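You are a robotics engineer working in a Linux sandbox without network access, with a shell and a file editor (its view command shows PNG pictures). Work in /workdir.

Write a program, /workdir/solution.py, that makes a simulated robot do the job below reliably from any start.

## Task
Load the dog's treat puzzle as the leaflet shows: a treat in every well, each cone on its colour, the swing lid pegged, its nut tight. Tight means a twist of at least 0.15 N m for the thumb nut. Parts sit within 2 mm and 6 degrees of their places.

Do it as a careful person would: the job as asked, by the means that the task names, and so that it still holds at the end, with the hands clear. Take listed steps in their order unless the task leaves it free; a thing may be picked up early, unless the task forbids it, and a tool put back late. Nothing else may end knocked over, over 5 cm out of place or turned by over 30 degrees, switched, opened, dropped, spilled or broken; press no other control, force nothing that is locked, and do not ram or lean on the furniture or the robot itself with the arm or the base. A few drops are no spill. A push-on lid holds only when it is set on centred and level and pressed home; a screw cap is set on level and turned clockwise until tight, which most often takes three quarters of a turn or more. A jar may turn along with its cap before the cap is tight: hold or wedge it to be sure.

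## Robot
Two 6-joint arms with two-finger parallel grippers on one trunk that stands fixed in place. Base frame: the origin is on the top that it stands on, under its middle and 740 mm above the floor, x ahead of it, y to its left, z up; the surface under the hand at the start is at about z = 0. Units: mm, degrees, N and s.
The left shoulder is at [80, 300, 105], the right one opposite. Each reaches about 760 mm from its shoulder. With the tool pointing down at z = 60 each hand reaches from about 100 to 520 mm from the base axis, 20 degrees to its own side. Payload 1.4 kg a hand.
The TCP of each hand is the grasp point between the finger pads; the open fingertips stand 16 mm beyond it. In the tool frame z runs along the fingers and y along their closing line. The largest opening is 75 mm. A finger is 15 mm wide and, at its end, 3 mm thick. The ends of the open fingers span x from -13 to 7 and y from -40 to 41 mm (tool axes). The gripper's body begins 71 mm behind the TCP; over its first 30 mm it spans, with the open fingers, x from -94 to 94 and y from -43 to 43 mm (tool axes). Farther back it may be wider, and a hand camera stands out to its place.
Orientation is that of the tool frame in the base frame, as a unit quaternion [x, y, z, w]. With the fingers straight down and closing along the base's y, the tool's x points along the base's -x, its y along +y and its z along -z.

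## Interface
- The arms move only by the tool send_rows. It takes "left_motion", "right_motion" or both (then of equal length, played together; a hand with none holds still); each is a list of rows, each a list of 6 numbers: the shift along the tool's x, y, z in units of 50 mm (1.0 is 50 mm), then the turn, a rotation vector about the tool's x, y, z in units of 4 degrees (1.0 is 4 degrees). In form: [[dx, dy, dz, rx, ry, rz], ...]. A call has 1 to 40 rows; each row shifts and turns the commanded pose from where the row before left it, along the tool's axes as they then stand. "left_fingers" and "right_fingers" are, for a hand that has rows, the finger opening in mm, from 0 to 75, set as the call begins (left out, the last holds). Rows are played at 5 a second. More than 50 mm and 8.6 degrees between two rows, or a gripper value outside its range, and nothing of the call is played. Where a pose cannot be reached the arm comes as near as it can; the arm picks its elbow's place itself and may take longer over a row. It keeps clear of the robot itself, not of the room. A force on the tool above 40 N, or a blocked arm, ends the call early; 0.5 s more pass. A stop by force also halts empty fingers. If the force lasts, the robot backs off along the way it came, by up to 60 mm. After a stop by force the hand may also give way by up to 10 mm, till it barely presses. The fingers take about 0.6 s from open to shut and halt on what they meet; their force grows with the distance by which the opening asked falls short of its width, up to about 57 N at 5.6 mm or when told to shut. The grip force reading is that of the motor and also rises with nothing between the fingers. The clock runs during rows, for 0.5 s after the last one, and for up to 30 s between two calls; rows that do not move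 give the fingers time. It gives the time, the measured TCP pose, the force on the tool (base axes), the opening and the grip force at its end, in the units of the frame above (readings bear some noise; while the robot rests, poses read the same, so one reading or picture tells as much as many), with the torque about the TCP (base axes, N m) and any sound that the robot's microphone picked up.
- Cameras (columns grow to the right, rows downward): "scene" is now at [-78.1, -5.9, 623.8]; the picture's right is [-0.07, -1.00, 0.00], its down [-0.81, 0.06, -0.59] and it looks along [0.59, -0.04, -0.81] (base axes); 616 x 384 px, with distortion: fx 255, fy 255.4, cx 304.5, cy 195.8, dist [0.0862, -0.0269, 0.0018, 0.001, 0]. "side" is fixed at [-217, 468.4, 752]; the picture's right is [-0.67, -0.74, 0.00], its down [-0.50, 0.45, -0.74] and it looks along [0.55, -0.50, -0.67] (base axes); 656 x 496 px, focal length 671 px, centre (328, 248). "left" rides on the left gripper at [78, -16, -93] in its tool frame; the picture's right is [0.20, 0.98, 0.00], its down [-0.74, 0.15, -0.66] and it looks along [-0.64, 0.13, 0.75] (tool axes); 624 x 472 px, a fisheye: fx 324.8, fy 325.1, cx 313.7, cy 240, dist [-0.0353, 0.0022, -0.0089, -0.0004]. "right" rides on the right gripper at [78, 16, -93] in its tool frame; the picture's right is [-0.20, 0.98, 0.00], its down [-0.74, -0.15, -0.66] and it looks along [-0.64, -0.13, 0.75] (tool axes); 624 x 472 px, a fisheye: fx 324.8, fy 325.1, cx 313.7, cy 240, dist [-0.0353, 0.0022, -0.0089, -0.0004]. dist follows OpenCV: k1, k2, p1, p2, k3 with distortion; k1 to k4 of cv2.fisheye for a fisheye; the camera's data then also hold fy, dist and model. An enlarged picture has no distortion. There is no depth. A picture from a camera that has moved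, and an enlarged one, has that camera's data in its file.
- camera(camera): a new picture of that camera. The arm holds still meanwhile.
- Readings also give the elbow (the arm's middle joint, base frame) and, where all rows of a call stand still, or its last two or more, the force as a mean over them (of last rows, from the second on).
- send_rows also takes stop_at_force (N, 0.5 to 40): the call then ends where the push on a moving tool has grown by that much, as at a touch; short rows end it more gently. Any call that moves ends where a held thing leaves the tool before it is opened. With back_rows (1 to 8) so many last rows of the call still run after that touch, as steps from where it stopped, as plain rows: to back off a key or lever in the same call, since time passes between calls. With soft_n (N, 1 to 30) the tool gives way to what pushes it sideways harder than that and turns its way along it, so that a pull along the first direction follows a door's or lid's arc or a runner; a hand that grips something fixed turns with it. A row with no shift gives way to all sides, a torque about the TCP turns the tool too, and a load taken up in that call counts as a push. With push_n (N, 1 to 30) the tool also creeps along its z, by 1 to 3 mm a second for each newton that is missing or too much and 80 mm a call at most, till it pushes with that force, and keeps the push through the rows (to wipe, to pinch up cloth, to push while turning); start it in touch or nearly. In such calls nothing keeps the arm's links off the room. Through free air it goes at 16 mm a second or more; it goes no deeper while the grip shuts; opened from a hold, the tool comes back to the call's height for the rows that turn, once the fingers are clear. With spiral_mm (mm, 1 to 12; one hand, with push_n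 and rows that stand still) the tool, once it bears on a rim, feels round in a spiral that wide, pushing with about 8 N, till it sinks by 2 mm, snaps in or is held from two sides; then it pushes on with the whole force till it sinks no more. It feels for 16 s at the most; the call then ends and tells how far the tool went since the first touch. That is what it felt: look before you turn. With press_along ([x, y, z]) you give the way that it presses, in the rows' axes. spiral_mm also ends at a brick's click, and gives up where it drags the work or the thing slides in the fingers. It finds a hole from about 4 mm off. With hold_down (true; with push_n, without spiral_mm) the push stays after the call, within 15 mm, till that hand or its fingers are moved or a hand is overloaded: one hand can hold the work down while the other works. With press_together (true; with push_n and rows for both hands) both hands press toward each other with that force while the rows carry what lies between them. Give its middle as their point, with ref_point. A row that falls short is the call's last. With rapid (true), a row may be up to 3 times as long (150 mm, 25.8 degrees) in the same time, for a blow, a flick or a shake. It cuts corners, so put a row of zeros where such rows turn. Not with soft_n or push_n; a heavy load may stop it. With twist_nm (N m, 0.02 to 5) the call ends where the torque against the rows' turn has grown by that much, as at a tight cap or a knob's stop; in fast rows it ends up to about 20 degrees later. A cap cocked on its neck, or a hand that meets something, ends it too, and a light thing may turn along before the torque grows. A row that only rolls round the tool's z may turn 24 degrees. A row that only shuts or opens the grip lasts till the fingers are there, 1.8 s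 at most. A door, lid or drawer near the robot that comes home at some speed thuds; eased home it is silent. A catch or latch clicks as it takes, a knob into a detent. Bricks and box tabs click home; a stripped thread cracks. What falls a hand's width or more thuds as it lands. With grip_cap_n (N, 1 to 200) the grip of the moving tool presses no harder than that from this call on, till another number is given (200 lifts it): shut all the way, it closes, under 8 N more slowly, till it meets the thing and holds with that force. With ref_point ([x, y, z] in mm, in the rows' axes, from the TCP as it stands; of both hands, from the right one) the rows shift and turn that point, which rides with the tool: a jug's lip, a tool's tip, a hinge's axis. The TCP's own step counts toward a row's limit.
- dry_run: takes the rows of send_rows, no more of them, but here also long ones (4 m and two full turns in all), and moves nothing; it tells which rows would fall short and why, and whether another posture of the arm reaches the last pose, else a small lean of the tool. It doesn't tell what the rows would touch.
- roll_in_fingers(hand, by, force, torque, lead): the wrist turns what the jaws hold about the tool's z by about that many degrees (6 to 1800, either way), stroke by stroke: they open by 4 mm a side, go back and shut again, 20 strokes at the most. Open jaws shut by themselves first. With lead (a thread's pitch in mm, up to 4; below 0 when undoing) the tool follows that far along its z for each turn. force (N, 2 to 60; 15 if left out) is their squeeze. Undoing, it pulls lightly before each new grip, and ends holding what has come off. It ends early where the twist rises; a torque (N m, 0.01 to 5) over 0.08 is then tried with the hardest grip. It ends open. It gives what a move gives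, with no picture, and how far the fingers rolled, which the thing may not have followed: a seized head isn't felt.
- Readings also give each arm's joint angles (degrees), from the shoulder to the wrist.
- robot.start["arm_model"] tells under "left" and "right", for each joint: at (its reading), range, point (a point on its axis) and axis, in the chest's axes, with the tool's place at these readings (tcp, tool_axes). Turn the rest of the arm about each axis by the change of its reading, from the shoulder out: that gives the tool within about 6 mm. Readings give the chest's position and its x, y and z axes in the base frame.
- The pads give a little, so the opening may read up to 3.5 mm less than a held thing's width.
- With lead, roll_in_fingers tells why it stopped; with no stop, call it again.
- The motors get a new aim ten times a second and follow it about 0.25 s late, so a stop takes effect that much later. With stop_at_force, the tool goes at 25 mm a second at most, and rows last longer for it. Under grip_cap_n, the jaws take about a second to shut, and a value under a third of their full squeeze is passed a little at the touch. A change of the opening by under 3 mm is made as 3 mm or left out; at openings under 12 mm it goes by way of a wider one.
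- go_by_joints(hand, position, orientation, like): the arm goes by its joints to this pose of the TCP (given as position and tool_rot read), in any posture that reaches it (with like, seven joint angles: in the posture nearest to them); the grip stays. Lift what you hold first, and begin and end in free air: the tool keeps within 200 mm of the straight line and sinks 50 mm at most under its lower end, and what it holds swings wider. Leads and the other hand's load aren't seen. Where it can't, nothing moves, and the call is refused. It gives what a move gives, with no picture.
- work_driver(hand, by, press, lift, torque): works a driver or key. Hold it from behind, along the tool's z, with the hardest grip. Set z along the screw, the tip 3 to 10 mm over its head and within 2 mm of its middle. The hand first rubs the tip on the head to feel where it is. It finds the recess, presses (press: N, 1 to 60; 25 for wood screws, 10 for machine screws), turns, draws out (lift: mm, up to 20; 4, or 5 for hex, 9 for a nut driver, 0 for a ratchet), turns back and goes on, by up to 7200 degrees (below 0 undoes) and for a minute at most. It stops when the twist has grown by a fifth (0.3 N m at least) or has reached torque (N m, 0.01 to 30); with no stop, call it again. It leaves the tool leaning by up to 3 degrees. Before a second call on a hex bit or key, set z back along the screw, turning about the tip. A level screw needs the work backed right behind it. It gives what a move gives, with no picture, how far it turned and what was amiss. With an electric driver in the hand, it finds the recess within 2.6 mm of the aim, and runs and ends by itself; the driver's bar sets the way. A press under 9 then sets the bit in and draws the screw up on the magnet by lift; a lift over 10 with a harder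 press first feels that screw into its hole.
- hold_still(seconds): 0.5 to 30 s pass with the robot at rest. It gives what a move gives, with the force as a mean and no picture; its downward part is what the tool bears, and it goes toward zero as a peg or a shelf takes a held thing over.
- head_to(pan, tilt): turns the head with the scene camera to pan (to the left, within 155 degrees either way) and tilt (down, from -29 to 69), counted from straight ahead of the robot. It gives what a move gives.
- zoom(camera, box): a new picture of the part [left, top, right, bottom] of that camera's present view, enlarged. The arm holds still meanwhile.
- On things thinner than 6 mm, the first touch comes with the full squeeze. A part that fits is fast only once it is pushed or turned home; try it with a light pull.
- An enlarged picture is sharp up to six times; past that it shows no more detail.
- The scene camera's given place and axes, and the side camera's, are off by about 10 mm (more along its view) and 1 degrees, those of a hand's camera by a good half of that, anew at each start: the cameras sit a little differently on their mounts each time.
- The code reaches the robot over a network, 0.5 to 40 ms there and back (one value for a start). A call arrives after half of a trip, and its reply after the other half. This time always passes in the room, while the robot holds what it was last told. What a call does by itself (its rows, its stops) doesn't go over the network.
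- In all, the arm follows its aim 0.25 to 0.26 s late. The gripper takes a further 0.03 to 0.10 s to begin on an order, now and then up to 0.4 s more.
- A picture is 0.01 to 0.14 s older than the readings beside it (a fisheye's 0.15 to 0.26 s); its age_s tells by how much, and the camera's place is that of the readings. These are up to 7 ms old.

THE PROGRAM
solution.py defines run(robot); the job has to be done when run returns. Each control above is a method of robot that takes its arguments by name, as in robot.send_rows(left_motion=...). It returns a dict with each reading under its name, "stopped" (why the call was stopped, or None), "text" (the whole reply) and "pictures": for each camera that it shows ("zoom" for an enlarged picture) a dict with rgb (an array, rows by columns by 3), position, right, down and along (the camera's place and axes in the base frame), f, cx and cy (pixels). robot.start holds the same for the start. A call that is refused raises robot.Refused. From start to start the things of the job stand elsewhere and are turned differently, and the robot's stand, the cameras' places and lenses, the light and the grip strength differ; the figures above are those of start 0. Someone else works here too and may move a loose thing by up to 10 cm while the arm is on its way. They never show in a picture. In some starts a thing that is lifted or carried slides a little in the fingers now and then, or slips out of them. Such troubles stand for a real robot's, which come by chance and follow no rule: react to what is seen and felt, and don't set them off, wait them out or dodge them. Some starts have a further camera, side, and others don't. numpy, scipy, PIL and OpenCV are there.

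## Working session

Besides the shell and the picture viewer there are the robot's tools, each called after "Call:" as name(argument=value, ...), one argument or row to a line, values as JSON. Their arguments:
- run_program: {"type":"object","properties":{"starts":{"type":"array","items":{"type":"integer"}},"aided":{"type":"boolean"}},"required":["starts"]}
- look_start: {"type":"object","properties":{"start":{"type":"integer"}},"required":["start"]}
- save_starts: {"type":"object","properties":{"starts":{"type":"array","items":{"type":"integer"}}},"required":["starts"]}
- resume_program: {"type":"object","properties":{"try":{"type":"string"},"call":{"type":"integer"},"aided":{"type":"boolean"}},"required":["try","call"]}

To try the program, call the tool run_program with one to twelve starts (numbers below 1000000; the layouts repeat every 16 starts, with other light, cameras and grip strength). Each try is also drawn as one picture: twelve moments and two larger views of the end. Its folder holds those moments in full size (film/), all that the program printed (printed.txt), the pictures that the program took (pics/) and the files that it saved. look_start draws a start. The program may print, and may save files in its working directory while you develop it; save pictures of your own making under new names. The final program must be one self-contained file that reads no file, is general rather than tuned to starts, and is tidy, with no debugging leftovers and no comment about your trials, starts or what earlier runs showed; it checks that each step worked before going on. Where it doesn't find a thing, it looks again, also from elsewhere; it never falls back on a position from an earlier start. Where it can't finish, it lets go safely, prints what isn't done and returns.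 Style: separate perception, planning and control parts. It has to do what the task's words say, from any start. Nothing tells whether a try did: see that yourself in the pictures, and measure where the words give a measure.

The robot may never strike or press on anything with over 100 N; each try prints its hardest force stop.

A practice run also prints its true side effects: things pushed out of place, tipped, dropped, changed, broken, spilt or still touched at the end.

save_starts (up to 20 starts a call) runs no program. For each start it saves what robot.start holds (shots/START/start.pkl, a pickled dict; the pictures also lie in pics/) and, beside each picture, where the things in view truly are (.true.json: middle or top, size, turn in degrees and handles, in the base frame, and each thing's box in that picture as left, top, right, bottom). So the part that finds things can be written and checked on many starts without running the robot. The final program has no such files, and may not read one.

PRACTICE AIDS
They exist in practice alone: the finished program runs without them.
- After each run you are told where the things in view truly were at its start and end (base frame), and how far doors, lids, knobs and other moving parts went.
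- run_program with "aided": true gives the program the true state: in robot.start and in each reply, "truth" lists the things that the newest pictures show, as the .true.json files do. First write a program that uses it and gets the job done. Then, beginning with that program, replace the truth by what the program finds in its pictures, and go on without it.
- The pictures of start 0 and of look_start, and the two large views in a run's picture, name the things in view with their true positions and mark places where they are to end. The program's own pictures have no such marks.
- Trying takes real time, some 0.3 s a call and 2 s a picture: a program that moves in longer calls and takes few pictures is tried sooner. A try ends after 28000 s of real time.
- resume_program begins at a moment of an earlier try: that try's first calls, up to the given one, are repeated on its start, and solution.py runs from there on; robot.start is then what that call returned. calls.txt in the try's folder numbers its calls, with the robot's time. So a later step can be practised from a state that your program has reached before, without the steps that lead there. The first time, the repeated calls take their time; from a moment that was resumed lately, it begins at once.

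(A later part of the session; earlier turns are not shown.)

```bash
cd /workdir && cat prog/f_lookout.py devtail.py
```

```text
# ======================================================================================================================
# Looking: where perception and control together keep the map of the table up to date
# ======================================================================================================================

TABLE_BOX = (-60, 760, -640, 660)
BOARD_BOX = (40, 600, -400, 450)
TILES = [[[x, y, 0] for x in xs for y in ys] for xs in ((-30, 300), (220, 560)) for ys in ((-620, -130), (-240, 260), (150, 640))]


class Lookout:
    def __init__(self, body, table):
        self.body, self.table = body, table

    def get_bearings(self, first_view):
        """Brings both arms and the head's camera into one frame, by way of the board."""
        body, table = self.body, self.table
        table.feet = [model.base for model in body.models.values()]
        table.board = search_board(first_view, BOARD_BOX)
        table.leaflet, table.trays = search_furniture(first_view, TABLE_BOX, table.board)
        body.face_table()
        seen = self.board_from_head()
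        for _ in range(4):
            boards = [self.calibrate(body.use(side)) for side in body.arms]
            before, seen = seen, self.board_from_head()
            if norm(gap(seen, before)[[0, 1, 5]]) < 6:
                break
        else:
            raise Setback("the board does not stay still")
        table.board = between(*boards, 2)[0]
        for model, board in zip(body.models.values(), boards):
            model.stand = table.board @ inv(board) @ model.stand
        body.head_error = table.board @ inv(seen)
        table.leaflet, table.trays = search_furniture(body.look(), TABLE_BOX, table.board)

    def calibrate(self, arm):
        """Finds the errors of an arm and its camera from its latest looks at the board, once these agree."""
        table, sightings, views, poses = self.table, [], [], []
        for _ in range(4 * SIGHTINGS):
            poses = poses or list(plan_sightings(arm.model, arm.lens, arm.mount, table))
            pose = eased(arm.model, poses.pop()[None], arm.points)[0]
            arm.cross(pose, opening=75)
            arm.settle(pose, within=10)
            view = arm.raw_look()
            views.append(view)
            seen = locate_board(view, table.board, UNKNOWN)
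            if seen is None:
                continue
            if norm(gap(seen, table.board)[:2]) > 45:
                poses, sightings = [], []
            table.board = levelled(seen)
            sightings.append((arm.model.inverse(view.pose @ inv(arm.mount)), view.pose, inv(view.pose) @ seen))
            if len(sightings) >= SIGHTINGS:
                tip_rays = view.rays(find_fingertips(views, arm.mount)) @ view.pose[:3, :3]
                board, misfit = arm.model.calibrate(sightings[-SIGHTINGS:], tip_rays)
                if misfit < 2:
                    return board
        raise Setback(f"the {arm.side} camera could not be calibrated on the board")

    # ------------------------------------------------------------------------------------------------ the whole table

    def board_from_head(self):
        self.body.park()
        for _ in range(3):
            rough = search_board(self.body.look(), BOARD_BOX)
            view = self.body.look(apply(rough, [[x, y, 0] for x in (-150, 150) for y in (-105, 105)]))
            seen = locate_board(view, rough, UNKNOWN, cargo=self.table.cargo())
            if seen is not None:
                return seen
        raise Setback("the board is not in sight")

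    def survey(self):
        """Maps the loose things anew."""
        self.table.board, self.table.loose = levelled(self.board_from_head()), []
        self.look_over_table()

    def search(self):
        """Looks for what the survey has missed: with the arms elsewhere, and with the hands' cameras."""
        self.body.park(15.0)
        self.look_over_table()
        for side in self.body.arms:
            arm = self.body.use(side)
            for bearing in range(-60, 121, 45):
                arm.cross(arm.model.polar(bearing * np.sign(arm.model.base[1]), 230, 170.0, tilt=-12.0), opening=75)
                self.take_stock(arm.look())

    def look_over_table(self):
        self.take_stock(self.body.look(), [LID])
        for tile in TILES:
            self.take_stock(self.body.look(tile))

    def take_stock(self, view, kinds=PARTS):
        for kind in kinds:
            for readings in find_parts(view, kind, self.table.level):
                agreement, pose = readings[0]
                self.table.note(Thing(kind, pose, 12 * max(0.0, 0.75 - agreement)))

    # ---------------------------------------------------------------------------------------------- from close at hand

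    def see_board(self, arm):
        """A picture of the hand's camera and the board's pose in it."""
        view = arm.look()
        board = locate_board(view, self.table.board, ON_LEVEL, arm.hidden(view), self.table.cargo())
        if board is None:
            raise Setback("the board is not where it was")
        self.table.board = levelled(board)
        return view, board

    def find_thing(self, arm, thing):
        """Makes out how a thing lies that the map has only roughly."""
        view, kind = arm.look(), thing.kind
        guesses = [(0.6, thing.pose)]
        for readings in find_parts(view, kind, self.table.level):
            if norm((Thing(kind, readings[0][1]).middle - thing.middle)[:2]) < 22:
                guesses += [reading for lean in kind.rests
                            for reading in [r for r in readings if abs(lean_of(r[1]) - lean) < 1][:2]]
        guesses = [pose for _, pose in sorted(guesses, key=lambda reading: -reading[0])]
        self._update(thing, locate_resting(view, kind, guesses, arm.hidden(view)), 25)

    def see_thing(self, arm, thing):
        """Measures the pose of a thing that lies just under the hand."""
        view = arm.look(None if thing.kind is LID else thing.points)
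        self._update(thing, locate_resting(view, thing.kind, [thing.pose], arm.hidden(view)), 8)

    @staticmethod
    def _update(thing, pose, within):
        if pose is None or norm((Thing(thing.kind, pose).middle - thing.middle)[:2]) > within:
            raise Setback(f"the {thing.kind.name} is not where it was seen")
        thing.pose = aligned(thing.kind, pose, thing.pose)

    def see_load(self, arm):
        """Measures how the part lies in the fingers."""
        kind = arm.held
        if not arm.holding():
            raise Setback(f"the {kind.name} has slipped out of the fingers")
        view = arm.look(None if kind is LID else apply(arm.pose @ arm.hold, kind.points))
        expected = arm.pose @ arm.hold
        pose = locate_held(view, kind, expected, arm.pose @ shift(0, 0, FINGERTIP - BITE), arm.hidden(view, load=False))
        if pose is None:
            raise Setback(f"the {kind.name} cannot be made out in the fingers")
        arm.hold = inv(arm.pose) @ aligned(kind, pose, expected)

    def see_place(self, arm, place):
        """The pose of a place at the level of the board, and how far its mouth is off that."""
        view, board = self.see_board(arm)
        return place.pose(board, 0), lid_offset(view, place, board, arm.hidden(view)) if place.kind is PEG else np.zeros(3)

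    def inspect(self, arm, place):
        """Whether the place, which the hand is above, holds its part as it should."""
        view, board = self.see_board(arm)
        kind, home = place.kind, place.pose(board)
        if kind is not LID:
            view = arm.look(apply(home, np.vstack([kind.body.points, kind.body.points + 12 * UP])))
        pose = locate_placed(view, place, board, arm.hidden(view))
        return pose is not None and place.holds(aligned(kind, pose, home), board)




# ---- development tracing (not part of the final program)
import zlib as _zl, pickle as _pk, time as _tm, traceback as _tb
np.set_printoptions(precision=1, suppress=True, linewidth=200)
_LOG = open('trace.txt', 'w'); _S = dict(n=0, t=0, calls=0, fits=[], job=None)
def _log(*a): print('[%d %.0fs]' % (_S['calls'], _S['t']), *a, file=_LOG, flush=True)
class _Spy:
    def __init__(s, r): s._r = r; s.start = r.start; s.Refused = r.Refused
    def __getattr__(s, k):
        def call(**kw):
            r = getattr(s._r, k)(**kw); _S['calls'] += 1; _S['t'] = r.get('time_s', _S['t'])
            if k == 'send_rows': _S['reply'] = r
            if 'sound' in r['text'] or 'heard' in r['text']: _log('SOUND', [l for l in r['text'].split('\n') if 'sound' in l or 'heard' in l])
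            if r.get('truth'): _S['truth'] = r['truth']
            if r.get('stopped') or k in ('roll_in_fingers',) or 'spiral_mm' in kw or (k == 'dry_run' and 'short' in r['text']):
                _log(k, '|', ' '.join(l for l in r['text'].split('\n') if not l.startswith(('left_', 'right_', 'chest', 'head', 'time')))[:500])
            return r
        return call
_vi = View.__init__
def _vinit(s, p): _vi(s, p); s.call = _S['calls']
View.__init__ = _vinit
def _wrap(owner, name, show):
    f = getattr(owner, name) if owner else globals()[name]
    def g(*a, **k):
        out = f(*a, **k)
        m = show(out, *a, **k)
        if m is not None: _log(name, m)
        return out
    setattr(owner, name, g) if owner else globals().__setitem__(name, g)
def _fit(out, view, kind, guess, spread, reach, hidden=None, pivot=None):
    _S['last'] = _S.get('last', [])[-30:] + [out]; _S['nfit'] = _S.get('nfit', 0) + 1
    _S['fits'].append(dict(call=view.call, cam=view.pose, kind=kind.name, nsolids=len(kind.solids), guess=guess, pose=out.pose, share=out.share, edges=out.edges, spread=spread, reach=reach, pivot=pivot,
                           hidden=None if hidden is None else _zl.compress(np.packbits(hidden).tobytes())))
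def _q(pose):
    n = _S.pop('nfit', 1); f = [x for x in _S['last'] if x.pose is pose] or [max(_S['last'][-n:], key=lambda x: x.merit)]
    return '%sq=%.2f/%d/%d' % ('NONE ' if pose is None else '', f[0].share, f[0].edges, n)
def _g(k, o, g): return '' if o is None else gap(aligned(k, o, g), g)
_wrap(None, 'fit', _fit)
_wrap(None, 'locate_board', lambda o, v, g, *a, **k: '%s %s' % (_q(o), '' if o is None else gap(o, g)))
_wrap(None, 'locate_resting', lambda o, v, k, g, *a: '%s %s %s at %s lean %s' % (k.name, _q(o), _g(k, o, g[0]), o is not None and o[:3, 3], o is not None and round(lean_of(o))))
_wrap(None, 'locate_held', lambda o, v, k, g, p, *a: '%s %s %s' % (k.name, _q(o), '' if o is None else _g(k, inv(p) @ o, inv(p) @ g)))
_wrap(None, 'locate_placed', lambda o, v, p, b, *a: '%s %s %s' % (p.kind.name, _q(o), '' if o is None else _g(p.kind, inv(b) @ o, p.pose(np.eye(4)))))
_wrap(None, 'lid_offset', lambda o, *a: '%s %s' % (o, _q(1)))
_wrap(None, 'plan_move', lambda m, *a: m and '==== %s %s from %s to %s cost %.1f' % (m.side, m.thing.kind.name, m.thing.pose[:3, 3], m.place.xy if m.spot is None else m.spot[:3, 3], m.cost))
_wrap(Kinematics, 'calibrate', lambda o, s, *a: 'misfit %.2f board %s %.1f dq %s slip %s stand %s' % (o[1], o[0][:3, 3], yaw_of(o[0]), s.offsets, gap(s.camera_slip, np.eye(4)), gap(s.stand, np.eye(4))))
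_wrap(Arm, 'settle', lambda o, s, p, within=0: '%s trim %s' % (gap(p, s.pose), s.trim) if within < 5 else None)
_wrap(Arm, 'lower', lambda o, s, p, **k: 'left %.1f %s' % (o, gap(p, s.pose)[:2]))
_wrap(Arm, 'grip', lambda o, s, k, h: 'width %.1f hold %s tilt %.0f q %s' % (s.width, h[:3, 3], 180 - lean_of(s.pose), s.joints.round()))
def _stock(o, s, *a): return ' '.join('%s(%.0f,%.0f|%.1f%s)' % (t.kind.name, *t.middle[:2], t.doubt, '' if lean_of(t.pose) < 5 else '|L%d' % lean_of(t.pose)) for t in s.table.loose)
_wrap(Lookout, 'survey', _stock); _wrap(Lookout, 'search', _stock)
_wrap(Lookout, 'inspect', lambda o, *a: str(o))
_wrap(Lookout, 'get_bearings', lambda o, s, *a: 'board %s %.1f trays %s leaflet %s err %s' % (s.table.board[:2, 3], yaw_of(s.table.board), [t[:2, 3].tolist() for t in s.table.trays], s.table.leaflet[:2, 3], gap(s.body.head_error, np.eye(4))))
_si = Setback.__init__
def _sinit(s, *a): _si(s, *a); _log('SETBACK', *a)
Setback.__init__ = _sinit
_ji = Job.__init__
def _jinit(s, r): _ji(s, r); _S['job'] = s
Job.__init__ = _jinit
import io as _io, base64 as _b64, zlib as _zl
_KINDS = {k.name: k for k in PARTS + (BOARD,)}
class _Out(_pk.Pickler):
    def persistent_id(s, o):
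        if isinstance(o, Kind): return ('kind', o.name)
        if isinstance(o, _Spy): return ('robot', 0)
        if isinstance(o, np.ndarray) and o.size > 100000: return ('big', o.shape)
        if isinstance(o, type) and globals().get(o.__name__) is o and o.__module__ == Job.__module__: return ('class', o.__name__)
def _save(job):
    b = _io.BytesIO(); _Out(b).dump((job, _S['calls'])); open('ck_%d.pkl' % _S['calls'], 'wb').write(b.getvalue())
def _restore(robot, data):
    class In(_pk.Unpickler):
        def persistent_load(s, p): return _KINDS[p[1]] if p[0] == 'kind' else robot if p[0] == 'robot' else globals()[p[1]] if p[0] == 'class' else np.zeros(p[1], np.float32)
    job, _S['calls'] = In(_io.BytesIO(data)).load(); _S['job'] = job
    return job
_adv = Job.advance
def _advance(s, *a, **k): _save(s); return _adv(s, *a, **k)
Job.advance = _advance
_tig = Job.tighten
def _tighten(s, *a): _save(s); return _tig(s, *a)
Job.tighten = _tighten
_wrap(None, 'plan_tightening', lambda o, *a: '==== %s %d deg tilt %.0f' % (o[0], 5 * (len(o[1]) - 1), 180 - lean_of(o[1][0])))
_wrap(Arm, 'twist', lambda o, s, st, torque, swing: '%s %.2f at %d/%d %s F %s M %s' % (o, torque, s._nearest(st), len(st) - 1, gap(st[s._nearest(st)], s.pose), _S['reply'][s.side + '_ft_force'], _S['reply'][s.side + '_moment']))
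_RESUME = None
_run = run
def _resumed(robot, job): job.work()
def run(robot):
    robot = _Spy(robot)
    try: _resumed(robot, _restore(robot, _zl.decompress(_b64.b64decode(_RESUME)))) if _RESUME else _run(robot)
    except Exception: _log(_tb.format_exc()); print(_tb.format_exc()[-400:])
    finally: _pk.dump(_S['fits'], open('fits.pkl', 'wb'))
```

```bash
cd /workdir && cat prog/d_planning.py
```

```text
# ======================================================================================================================
# Planning
# ======================================================================================================================

DOWN = about("y", 180.0)
FINGERTIP = 16.0        # beyond the TCP
BITE = 6.0              # by which the fingertips reach past a part's axis
JAW_PLAY = 5.0          # on each side of a part that is to be taken
TRAVEL_HEIGHT = 92.0    # of the lowest point of the hand and its load
JOINT_MARGIN = 8.0
STRAIGHT_ELBOW = 20.0   # below this angle the arm is all but stretched out
SIGHTINGS = 7           # looks at the board that calibrate an arm
NUT_PLAY = 7.0          # on each side of the nut while the hand turns back
STROKE_STEP = 5         # between the poses of a stroke
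RELAY_COST = 2.0        # of setting a part down on its way
TILTS = np.arange(-180, 180, 5)
# Points of the left hand, each with the distance that the robot keeps between it and the axis of its own shoulder
HAND_BULK = np.array([[77, -19, -109, 54], [-7, 46, -60, 54], [-7, -46, -60, 54], [-49, 21, -86, 80], [-49, -21, -86, 80]])


class Kinematics:
    """One arm: a swivel, three pitch joints, a wrist yaw and a roll, with the errors that calibration has found."""

    def __init__(self, start, side):
        model, chest = start["arm_model"][side], np.array(start["chest position"])
        real = [i for i, axis in enumerate(model["axis"]) if any(axis)]
        self.zero = np.array(model["at"])[real]
        self.limits = np.array(model["range"])[real]
        self.limits[2, 0] = STRAIGHT_ELBOW
        self.points = np.array(model["point"])[real] + chest
        self.axes = unit(np.array(model["axis"])[real])
        self.tool = pose_of(model["tool_axes"], model["tcp"] + chest)
        self.base = self.points[0] * [1, 1, 0]
        square = np.r_[0, self.zero[1:4], 90, 0]
        square[3] += rotation_of(DOWN @ inv(self.forward(square)))[1]
        links = self._links(square)
        self.points = np.array([apply(link, point) for link, point in zip(links, self.points)])
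        self.axes = np.array([link[:3, :3] @ axis for link, axis in zip(links, self.axes)])
        self.tool, self.zero = links[-1] @ self.tool, square
        self.offsets, self.stand, self.camera_slip = np.zeros(6), np.eye(4), np.eye(4)

    def _links(self, joints):
        links, pose = [], np.eye(4)
        for point, axis, angle in zip(self.points, self.axes, np.moveaxis(joints - self.zero, -1, 0)):
            pose = pose @ shift(point) @ turn(np.multiply.outer(angle, axis)) @ shift(-point)
            links.append(pose)
        return links

    def forward(self, joints):
        """The tool's pose as the robot reads it."""
        return self._links(joints)[-1] @ self.tool

    def inverse(self, poses):
        """Elbow-up joint angles for poses as the robot reads them; out of reach, the elbow is past its limit."""
        wrist = np.r_[self.points[5, :2], self.points[4, 2]]
        motion = poses.reshape(-1, 4, 4) @ inv(self.tool)
        at = apply(motion, wrist[None])[:, 0] - self.base
        swivel = np.degrees(np.arctan2(at[:, 1], at[:, 0]))
        pitch, yaw, roll = Rotation.from_matrix((about("z", -swivel) @ motion)[:, :3, :3]).as_euler("YXZ", True).T
        shoulder, elbow, knuckle, centre = (np.vstack([self.points[1:4], wrist]) - self.base) @ [1, 0, -1j]
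        upper, fore = elbow - shoulder, knuckle - elbow
        span = norm(at[:, :2]) - 1j * at[:, 2] - (centre - knuckle) * np.exp(1j * np.radians(pitch)) - shoulder
        bend = np.arccos(np.clip((abs(span) ** 2 - abs(upper) ** 2 - abs(fore) ** 2) / (2 * abs(upper * fore)), -1, 1))
        bend -= np.angle(fore / upper)
        lift = np.angle(span / (upper + fore * np.exp(1j * bend)))
        lift, bend = np.degrees(lift), np.degrees(bend)
        turns = np.stack([swivel, lift, bend, pitch - lift - bend, yaw, roll], 1)
        return (self.zero + turns * np.sign(self.axes.sum(1))).reshape(poses.shape[:-2] + (6,))

    def pose(self, joints):
        """Where the tool truly is."""
        return self.stand @ self.forward(joints + self.offsets)

    def joints(self, poses):
        return self.inverse(inv(self.stand) @ poses) - self.offsets

    def camera(self, joints, reported):
        return self.pose(joints) @ inv(self.forward(joints)) @ reported @ self.camera_slip

    def margin(self, joints):
        return np.minimum(joints - self.limits[:, 0], self.limits[:, 1] - joints).min(-1) - JOINT_MARGIN

    def body_room(self, joints):
        """The room between the hand and the arm's own shoulder and upper arm."""
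        links = self._links(joints)
        bulk = apply(links[-1] @ self.tool, HAND_BULK[:, :3] * [1, np.sign(self.base[1]), 1])
        shoulder = distance_to(apply(inv(links[0]), bulk), self.base + [33, 0, 0], self.base + [35, 0, 124])
        upper_arm = distance_to(apply(inv(links[1]), bulk), self.points[1], self.points[2]) - 8
        return (np.minimum(shoulder, upper_arm) - HAND_BULK[:, 3]).min(-1)

    def bearing(self, poses):
        offset = poses[..., :3, 3] - self.base
        return np.degrees(np.arctan2(offset[..., 1], offset[..., 0]))

    def polar(self, bearing, radius, z, heading=0.0, tilt=0.0):
        """Tool poses around the arm's foot; a positive tilt points the fingers away from it."""
        return (shift(self.base + UP * z) @ about("z", bearing) @ shift(radius, 0, 0)
                @ about("z", heading) @ about("y", -tilt) @ DOWN)

    def calibrate(self, sightings, tip_rays):
        """Fits the errors to (joints, reported camera, board in the camera's frame) and to the rays of the fingertips.

        Returns the board's pose and the misfit, which is about 1 when all is well."""
        joints, reported, boards = (np.array(column) for column in zip(*sightings))
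        first = levelled(reported[0] @ boards[0])
        mount = inv(self.forward(joints[0])) @ reported[0]
        noise = np.outer(norm(boards[:, :3, 3]) / 200, [0.4, 0.4, 0.4, 0.12, 0.12, 0.12])

        def adopt(x):
            self.offsets, self.camera_slip = x[:6], nudge(x[6:12])
            self.stand = shift(self.base + UP * x[12]) @ turn([x[13], x[14], 0]) @ shift(-self.base)
            return first @ nudge([x[15], x[16], 0, 0, 0, x[17]])

        def misses(x):
            error = inv(adopt(x)) @ self.camera(joints, reported) @ boards
            tips = apply(inv(mount @ self.camera_slip), [[4 + x[18], side * (39.3 + x[19]), FINGERTIP] for side in (-1, 1)])
            return np.r_[(np.c_[error[:, :3, 3], rotation_of(error)] / noise).ravel(), np.cross(tips, tip_rays).ravel() / 0.2]

        x, left = solve(misses, [2] * 6 + [5, 5, 9] + [0.7] * 3 + [4, 1, 1, 50, 50, 10, 0.5, 0.4])
        return adopt(x), np.sqrt(np.mean(left ** 2))


# ---------------------------------------------------------------------------------------------------------- obstacles

def finger(side, opening):
    """Corners of one finger in the tool's frame."""
    sections = ((0, -4.5, 4.5, 2.5), (8, -8, 6, 4), (20, -13, 7, 7), (36, -16, 10, 16), (55, -20, 14, 27), (87, -24, 20, 30))
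    return np.array([[x, side * (opening / 2 + y), FINGERTIP - up] for up, back, front, thick in sections
                     for x, share in ((back, 1), ((back + front) / 2, 0.9), (front, 0.5)) for y in (0, share * thick)])


def hand_points(opening):
    plate = [[x, y, -71] for x in (-94, -47, 0) for y in (-43, 0, 43)]
    camera = [[x, y, z] for x, z in ((50, -85), (94, -80), (94, -115)) for y in (-30, 0, 30)]
    wrist = [[x, y, z] for x, y in ((-90, 0), (-44, 42), (-44, -42)) for z in (-130, -200)]
    return np.vstack([finger(-1, opening), finger(1, opening), plate, camera, wrist])


def block(pose, size, top, corner=0.0):
    """An upright prism with a rounded rectangle as its footprint."""
    return [*pose[:2, 3], np.radians(yaw_of(pose)), size[0] / 2 - corner, size[1] / 2 - corner, corner, top]


def post(point, radius, top):
    return block(shift(point), (2 * radius, 2 * radius), top, radius)


def block_around(thing):
    points = thing.points
    (x, y), size, yaw = cv2.minAreaRect(np.float32(points[:, :2]))
    corner = min(size) / 2 if lean_of(thing.pose) < 30 and thing.kind is not LID else 5
    return block(shift(x, y, 0) @ about("z", yaw), size, points[:, 2].max(), corner)


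def clearance(points, blocks):
    """For each set of points, its least distance from the blocks; below 0 inside one."""
    least = np.full(points.shape[:-2], 50.0)
    for x, y, yaw, half_length, half_width, corner, top in blocks:
        local = (points[..., 0] - x + 1j * (points[..., 1] - y)) * np.exp(-1j * yaw)
        u, v = abs(local.real) - half_length, abs(local.imag) - half_width
        aside = np.hypot(np.maximum(u, 0), np.maximum(v, 0)) + np.minimum(np.maximum(u, v), 0) - corner
        least = np.minimum(least, np.maximum(aside, points[..., 2] - top).min(-1))
    return least


@dataclass
class Table:
    """What is known of the things on the table."""
    places: list
    feet: list = field(default_factory=list)        # of the arms
    board: np.ndarray = None
    leaflet: np.ndarray = None
    trays: list = field(default_factory=list)
    loose: list = field(default_factory=list)
    holders: list = field(default_factory=list)     # the sockets in which the pegs stood
    letdowns: list = field(default_factory=list)    # things that could not be taken

    def level(self, point):
        surfaces = [(self.board, BOARD_SIZE, BOARD_TOP)] + [(tray, TRAY_SIZE, TRAY_FLOOR) for tray in self.trays]
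        return next((z for pose, size, z in surfaces if np.all(abs(apply(inv(pose), point)[:2]) < np.divide(size, 2))), 0.0)

    def placed(self, board):
        return [Thing(place.kind, place.pose(board)) for place in self.places if place.filled]

    def cargo(self):
        """The solids that stand on the board, in its frame."""
        return [apply(thing.pose, solid) for thing in self.placed(np.eye(4)) if thing.kind is not TREAT
                for solid in thing.kind.body.solids]

    def thing_at(self, place):
        return next(iter(Thing(place.kind, place.pose(self.board)).kin(self.loose, 26)), None)

    def note(self, thing):
        """Adds a loose thing, unless it is printed on the leaflet, part of the robot, in its place or known better."""
        printed = apply(inv(self.leaflet), thing.middle)
        if printed[0] > 0 and abs(printed[1]) < LEAFLET_WIDTH / 2 + 0.4 * printed[0] or not -30 < thing.middle[0] < 580:
            return
        if min(norm((thing.middle - foot)[:2]) for foot in [*self.feet, 0 * UP]) < 62 or thing.kin(self.placed(self.board), 26):
            return
        known = thing.kin(self.loose, 18)
        if all(thing.doubt < other.doubt for other in known):
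            self.loose = [other for other in self.loose if other not in known] + [thing]

    def remove(self, thing):
        """Notes that a thing has been taken. A peg that stood upright leaves its socket behind."""
        self.loose.remove(thing)
        self.letdowns.remove(thing)
        if thing.kind is PEG and lean_of(thing.pose) < 30:
            self.holders.append(thing.middle)

    def distrust(self, thing):
        return thing.doubt + len(thing.kin(self.letdowns, 20))

    def walls(self):
        """What the hand cannot pass over: the head's mast and the leaning leaflet."""
        return [post([0, 0, 0], 28, 900), *(block(self.leaflet @ shift(150 + 0.42 * z, 0, 0), (300, LEAFLET_WIDTH + 30), z + 30)
                                            for z in range(0, 270, 30))]

    def blocks(self, without=None):
        out = [*self.walls(), post([0, 0, 0], 48, 60), *(post(holder, 12, 18) for holder in self.holders),
               *(post(foot, 42, 150) for foot in self.feet), *(block(shift(foot - [8, 0, 0]), (70, 205), 5) for foot in self.feet),
               block(self.board, BOARD_SIZE, BOARD_TOP, 24), post(apply(self.board, [*STUD, 0]), 5, BOARD_TOP + STUD_HEIGHT)]
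        length, width = TRAY_SIZE
        for tray in self.trays:
            out.append(block(tray, TRAY_SIZE, TRAY_FLOOR - 2))
            for side in (-1, 1):
                out.append(block(tray @ shift(side * (length / 2 - 2), 0, 0), (4, width), TRAY_RIM))
                out.append(block(tray @ shift(0, side * (width / 2 - 2), 0), (length, 4), TRAY_RIM))
        others = [thing for thing in self.loose if thing is not without and thing.doubt < 1.5]
        return out + [block_around(thing) for thing in others + self.placed(self.board)]


# ------------------------------------------------------------------------------------------------------------- grasps

def headings(kind):
    return about("z", np.arange(0, 360, kind.period or 15))


def grasps(kind):
    """Tool poses in the part's frame, by tilt about the closing line and by heading."""
    tilt = np.radians(TILTS)
    tips = np.c_[-BITE * np.sin(tilt), 0 * tilt, kind.waist + (kind.grip - kind.waist) * np.cos(tilt) + 3 * np.sin(2 * abs(tilt))]
    return headings(kind)[None] @ (shift(tips) @ about("y", TILTS) @ DOWN @ shift(0, 0, -FINGERTIP))[:, None]


def rate(arm, tools, opening, blocks, rise):
    """A cost for each tool pose, from which the hand must also be able to rise straight; infinite if it won't do."""
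    cost = np.full(tools.shape[:-2], np.inf)
    usable = (tools[..., 2, 2] < -0.3) & (abs(tools[..., 2, 1]) < 0.35)
    if not usable.any():
        return cost
    poses = tools[usable]
    joints = arm.joints(poses)
    margin = np.minimum(arm.margin(joints), arm.margin(arm.joints(shift(0, 0, rise) @ poses)))
    points, fingers = apply(poses, hand_points(opening)), 2 * len(finger(1, opening))
    near = [b for b in blocks if norm(poses[0, :2, 3] - b[:2]) < 300 + sum(b[3:6])]
    room = np.minimum(clearance(points[:, :fingers], near), clearance(points[:, fingers:], near) - 5)
    body_room = arm.body_room(joints)
    tilt = np.degrees(np.arccos(np.clip(-poses[:, 2, 2], -1, 1)))
    barred = (margin < 0) | (room < -4) | (body_room < 3) | (points[..., 2].min(1) < 0) | (points[:, fingers:, 2].min(1) < 8)
    cost[usable] = np.where(barred, np.inf, (tilt / 14) ** 2 + 0.5 * ramp(margin, 8, 0) ** 2 + 0.3 * (joints[:, 5] / 100) ** 2
                            + 1.5 * ramp(room, 8, 0) ** 2 + 3 * np.maximum(1 - room, 0) + 5 * ramp(body_room, 22, 3))
    return cost


def rate_taking(arm, kind, pose, blocks):
    return rate(arm, pose @ grasps(kind), kind.width + 2 * JAW_PLAY, blocks, 20)


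def rate_placing(arm, table, place, holds, without=None):
    """The same for tool poses in the part's frame at a place; it is good to have the rings in the camera's view."""
    tools = place.pose(table.board, place.release) @ holds
    cost = rate(arm, tools, place.kind.width + 6, table.blocks(without), place.entry - place.release + 8)
    rings = apply(inv(tools), apply(table.board, [[*xy, 0] for xy in RINGS.values()]))
    return cost + 0.25 * ramp(rings[..., 0], 30, 70).sum(-1)


def rate_setting_down(arm, table, kind, hold, spots):
    """Tool poses by spot and heading with their costs. If the fingers stick out below the part, it has to drop a little."""
    tools = np.array(spots)[:, None] @ headings(kind) @ inv(hold)
    floors = np.array([table.level(spot[:3, 3]) for spot in spots])[:, None]
    drop = np.maximum(floors + 1 - apply(tools, hand_points(kind.width))[..., 2].min(-1), 0)
    tools[..., 2, 3] += drop
    cost = rate(arm, tools, kind.width + 2 * JAW_PLAY, table.blocks(), 22)
    return tools, cost + drop + 0.02 * np.arange(len(spots))[:, None]


def by_promise(tools, cost, count=20):
    """Indices of the usable tool poses, the cheapest first; each makes those like it less promising."""
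    cost, turns = cost.copy(), tools[..., :3, :3].reshape(cost.shape + (9,))
    while count and np.isfinite(cost.min()):
        best, count = np.unravel_index(cost.argmin(), cost.shape), count - 1
        yield best
        cost += 3 * ramp(norm(turns - turns[best]), 0.7, 0)
        cost[best] = np.inf


def free_spots(table, kind, without=None):
    """Poses on the table where a part can be set down with room around it, those within reach of both arms first."""
    spots = []
    for lean in kind.rests:
        radius = max(kind.width, kind.height) / 2 + 18
        rim = np.vstack([lathed([(radius, 0), (radius / 2, 0)], 12) + [x, 0, TRAY_FLOOR + 2]
                         for x in (np.linspace(-88, 88, 5) if kind is LID else [0])])
        grid = np.array([shift(x, y, 0) @ about("z", yaw) for x in range(110, 440, 30) for y in range(-330, 331, 30)
                         for yaw in (range(0, 180, 30) if kind is LID else [0])])
        grid = grid[clearance(apply(grid, rim), table.blocks(without)) > 0]
        grid = grid[np.argsort(np.max([norm(grid[:, :3, 3] - foot) for foot in table.feet], 0))[:12 if lean else 36]]
        spots += [shift(0, 0, table.level(spot[:3, 3])) @ spot @ about("z", yaw) @ kind.resting(lean)
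                  for spot in grid for yaw in (range(0, 360, 45) if lean == 90 else [0])]
    return spots


@dataclass
class Move:
    """One arm takes a thing at one tilt and brings it to its place, or to a spot from where it can be taken better."""
    cost: float
    side: str = None
    thing: Thing = None
    place: Place = None
    onward: np.ndarray = None     # by tilt, the cost of setting it down
    spot: np.ndarray = None


def plan_move(arms, table, places):
    """The best next move toward filling one of the places; None if no arm can do one."""
    moves, relays = [Move(np.inf)], []
    things = [thing for thing in table.loose if any(thing.kind is place.kind for place in places)]
    taking = {(side, thing): rate_taking(arm, thing.kind, thing.pose, table.blocks(thing)).min(1) + table.distrust(thing)
              for side, arm in arms.items() for thing in things}
    astray = [table.thing_at(place) for place in places]
    for place, itself in zip(places, astray):
        placing = {side: rate_placing(arm, table, place, grasps(place.kind), itself).min(1) for side, arm in arms.items()}
        for (side, thing), cost in taking.items():
            if thing.kind is place.kind and (thing is itself or itself is None and thing not in astray):
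                moves.append(Move((cost + placing[side]).min(), side, thing, place, placing[side]))
                relays.append((cost.min() + np.min(list(placing.values())) + RELAY_COST, side, thing, place, placing))
    bound, side, thing, place, placing = min(relays, key=lambda relay: relay[0], default=[np.inf] * 5)
    if bound < min(move.cost for move in moves):
        blocks = table.blocks(thing)
        for spot in free_spots(table, thing.kind, thing):
            if thing.kind is PEG and lean_of(spot) < 30:
                continue
            there = {other: rate_taking(arm, thing.kind, spot, blocks).min(1) for other, arm in arms.items()}
            onward = min((there[other] + placing[other]).min() for other in arms)
            moves.append(Move((taking[side, thing] + there[side]).min() + RELAY_COST + onward, side, thing, place, there[side], spot))
    best = min(moves, key=lambda move: move.cost)
    return best if np.isfinite(best.cost) else None


def plan_stroke(arm, table, place, grasp, any_heading=False):
    """Tool poses in the nut's frame that turn it clockwise as far as the arm can, from the grasp or the best heading."""
    ring = about("z", -np.arange(0, 360, STROKE_STEP)) @ grasp
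    usable = np.isfinite(rate(arm, place.pose(table.board) @ ring, NUT.width + 2 * NUT_PLAY, table.blocks(), 15))
    runs = np.cumprod([np.roll(usable, -first) for first in range(len(ring) if any_heading else 1)], 1).sum(1)
    return np.roll(ring, -runs.argmax(), 0)[:runs.max()]


def plan_tightening(arms, table, place):
    """The arm and the stroke with which the nut is best screwed down."""
    options = [(side, plan_stroke(arm, table, place, grasp, any_heading=True), abs(tilt))
               for side, arm in arms.items() for tilt, grasp in zip(TILTS, grasps(NUT)[:, 0]) if abs(tilt) <= 40]
    return max(options, key=lambda option: len(option[1]) * (1 - option[2] / 60))[:2]


# -------------------------------------------------------------------------------------------------------------- paths

def eased(arm, poses, points=None):
    """The poses tilted and pushed outward as far as the arm needs; with points, raised till those can travel."""
    each, room = np.arange(len(poses)), 3 if points is None else 16
    for _ in range(2):
        frames = about("z", arm.bearing(poses))
        options = turn(-np.arange(0, 50, 1.5)[:, None, None] * frames[:, :3, 1]) @ poses
        options[..., :3, 3] = poses[:, :3, 3]
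        if points is not None:
            options[..., 2, 3] += np.maximum(TRAVEL_HEIGHT - apply(options, points)[..., 2].min(-1), 0)
        poses = options[np.minimum(arm.margin(arm.joints(options)), -0.5).argmax(0), each]
        if arm.body_room(arm.joints(poses)).min() >= room:
            break
        options = shift(np.arange(0, 130, 4)[:, None, None] * frames[:, :3, 0]) @ poses
        poses = options[np.minimum(arm.body_room(arm.joints(options)), room).argmax(0), each]
    return poses


def plan_crossing(arm, first, last, points, walls):
    """Joint angles from one raised pose to another; the hand is drawn in on the way if a wall is in between."""
    best = None, -np.inf
    needed = min(10, *clearance(apply(np.array([first, last]), points), walls)) - 2
    for radius in (None, 280, 168):
        drawn_in = [arm.polar(arm.bearing(end), radius, 125.0) for end in (first, last)] if radius else []
        stations = arm.joints(np.array([first, *drawn_in, last]))
        joints = np.vstack([np.linspace(a, b, 2 + int(abs(b - a).max() / 5))[1:] for a, b in zip(stations, stations[1:])])
        poses = eased(arm, arm.pose(joints), points)
        spare = clearance(apply(poses, points), walls).min() - needed
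        if spare > best[1]:
            best = arm.joints(poses), spare
        if spare >= 0:
            break
    return best[0]


def plan_look(arm, point):
    """A tool pose from which the hand's camera looks steeply down on a point."""
    target = shift(point)
    return arm.polar(arm.bearing(target), max(200, norm((point - arm.base)[:2]) + 10), point[2] + 70, tilt=-8.0)


def plan_sightings(arm, lens, mount, table):
    """Tool poses, as unlike each other as can be, from which the hand's camera sees the whole board."""
    poses = np.array([arm.polar(arm.bearing(table.board) + aside, radius, z, heading, tilt)
                      for aside in (-18, 0, 18) for radius in (200, 260, 320, 380, 430) for z in (105.0, 145.0)
                      for heading in (-75, -40, 0, 40, 75) for tilt in (-10, 5, 18)])
    joints = arm.joints(poses)
    poses = poses[(arm.margin(joints) > 0) & (arm.body_room(joints) > 20)
                  & (clearance(apply(poses, hand_points(75)), table.walls()) > 25)]
    wells = apply(table.board, [[*xy, 0] for xy in WELLS])
    shown = lens.inside(lens.pixels(apply(lens.pose @ inv(poses @ mount), wells)), 50).sum(1)
    slant = unit(apply(poses, mount[None, :3, 3])[:, 0] - table.board[:3, 3])[:, 2]
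    quality = shown + 8 * np.minimum(slant, 0.7)
    poses = poses[quality >= min(quality.max() - 0.6, np.sort(quality)[-5 * SIGHTINGS:][0])]
    joints = arm.joints(poses) * [2, 1, 1, 1, 2, 0.5]
    chosen = [norm(joints - joints.mean(0)).argmin()]
    while len(chosen) < SIGHTINGS:
        chosen.append(norm(joints[:, None] - joints[chosen]).min(1).argmax())
    return poses[sorted(chosen, key=lambda i: joints[i, 5])]
```

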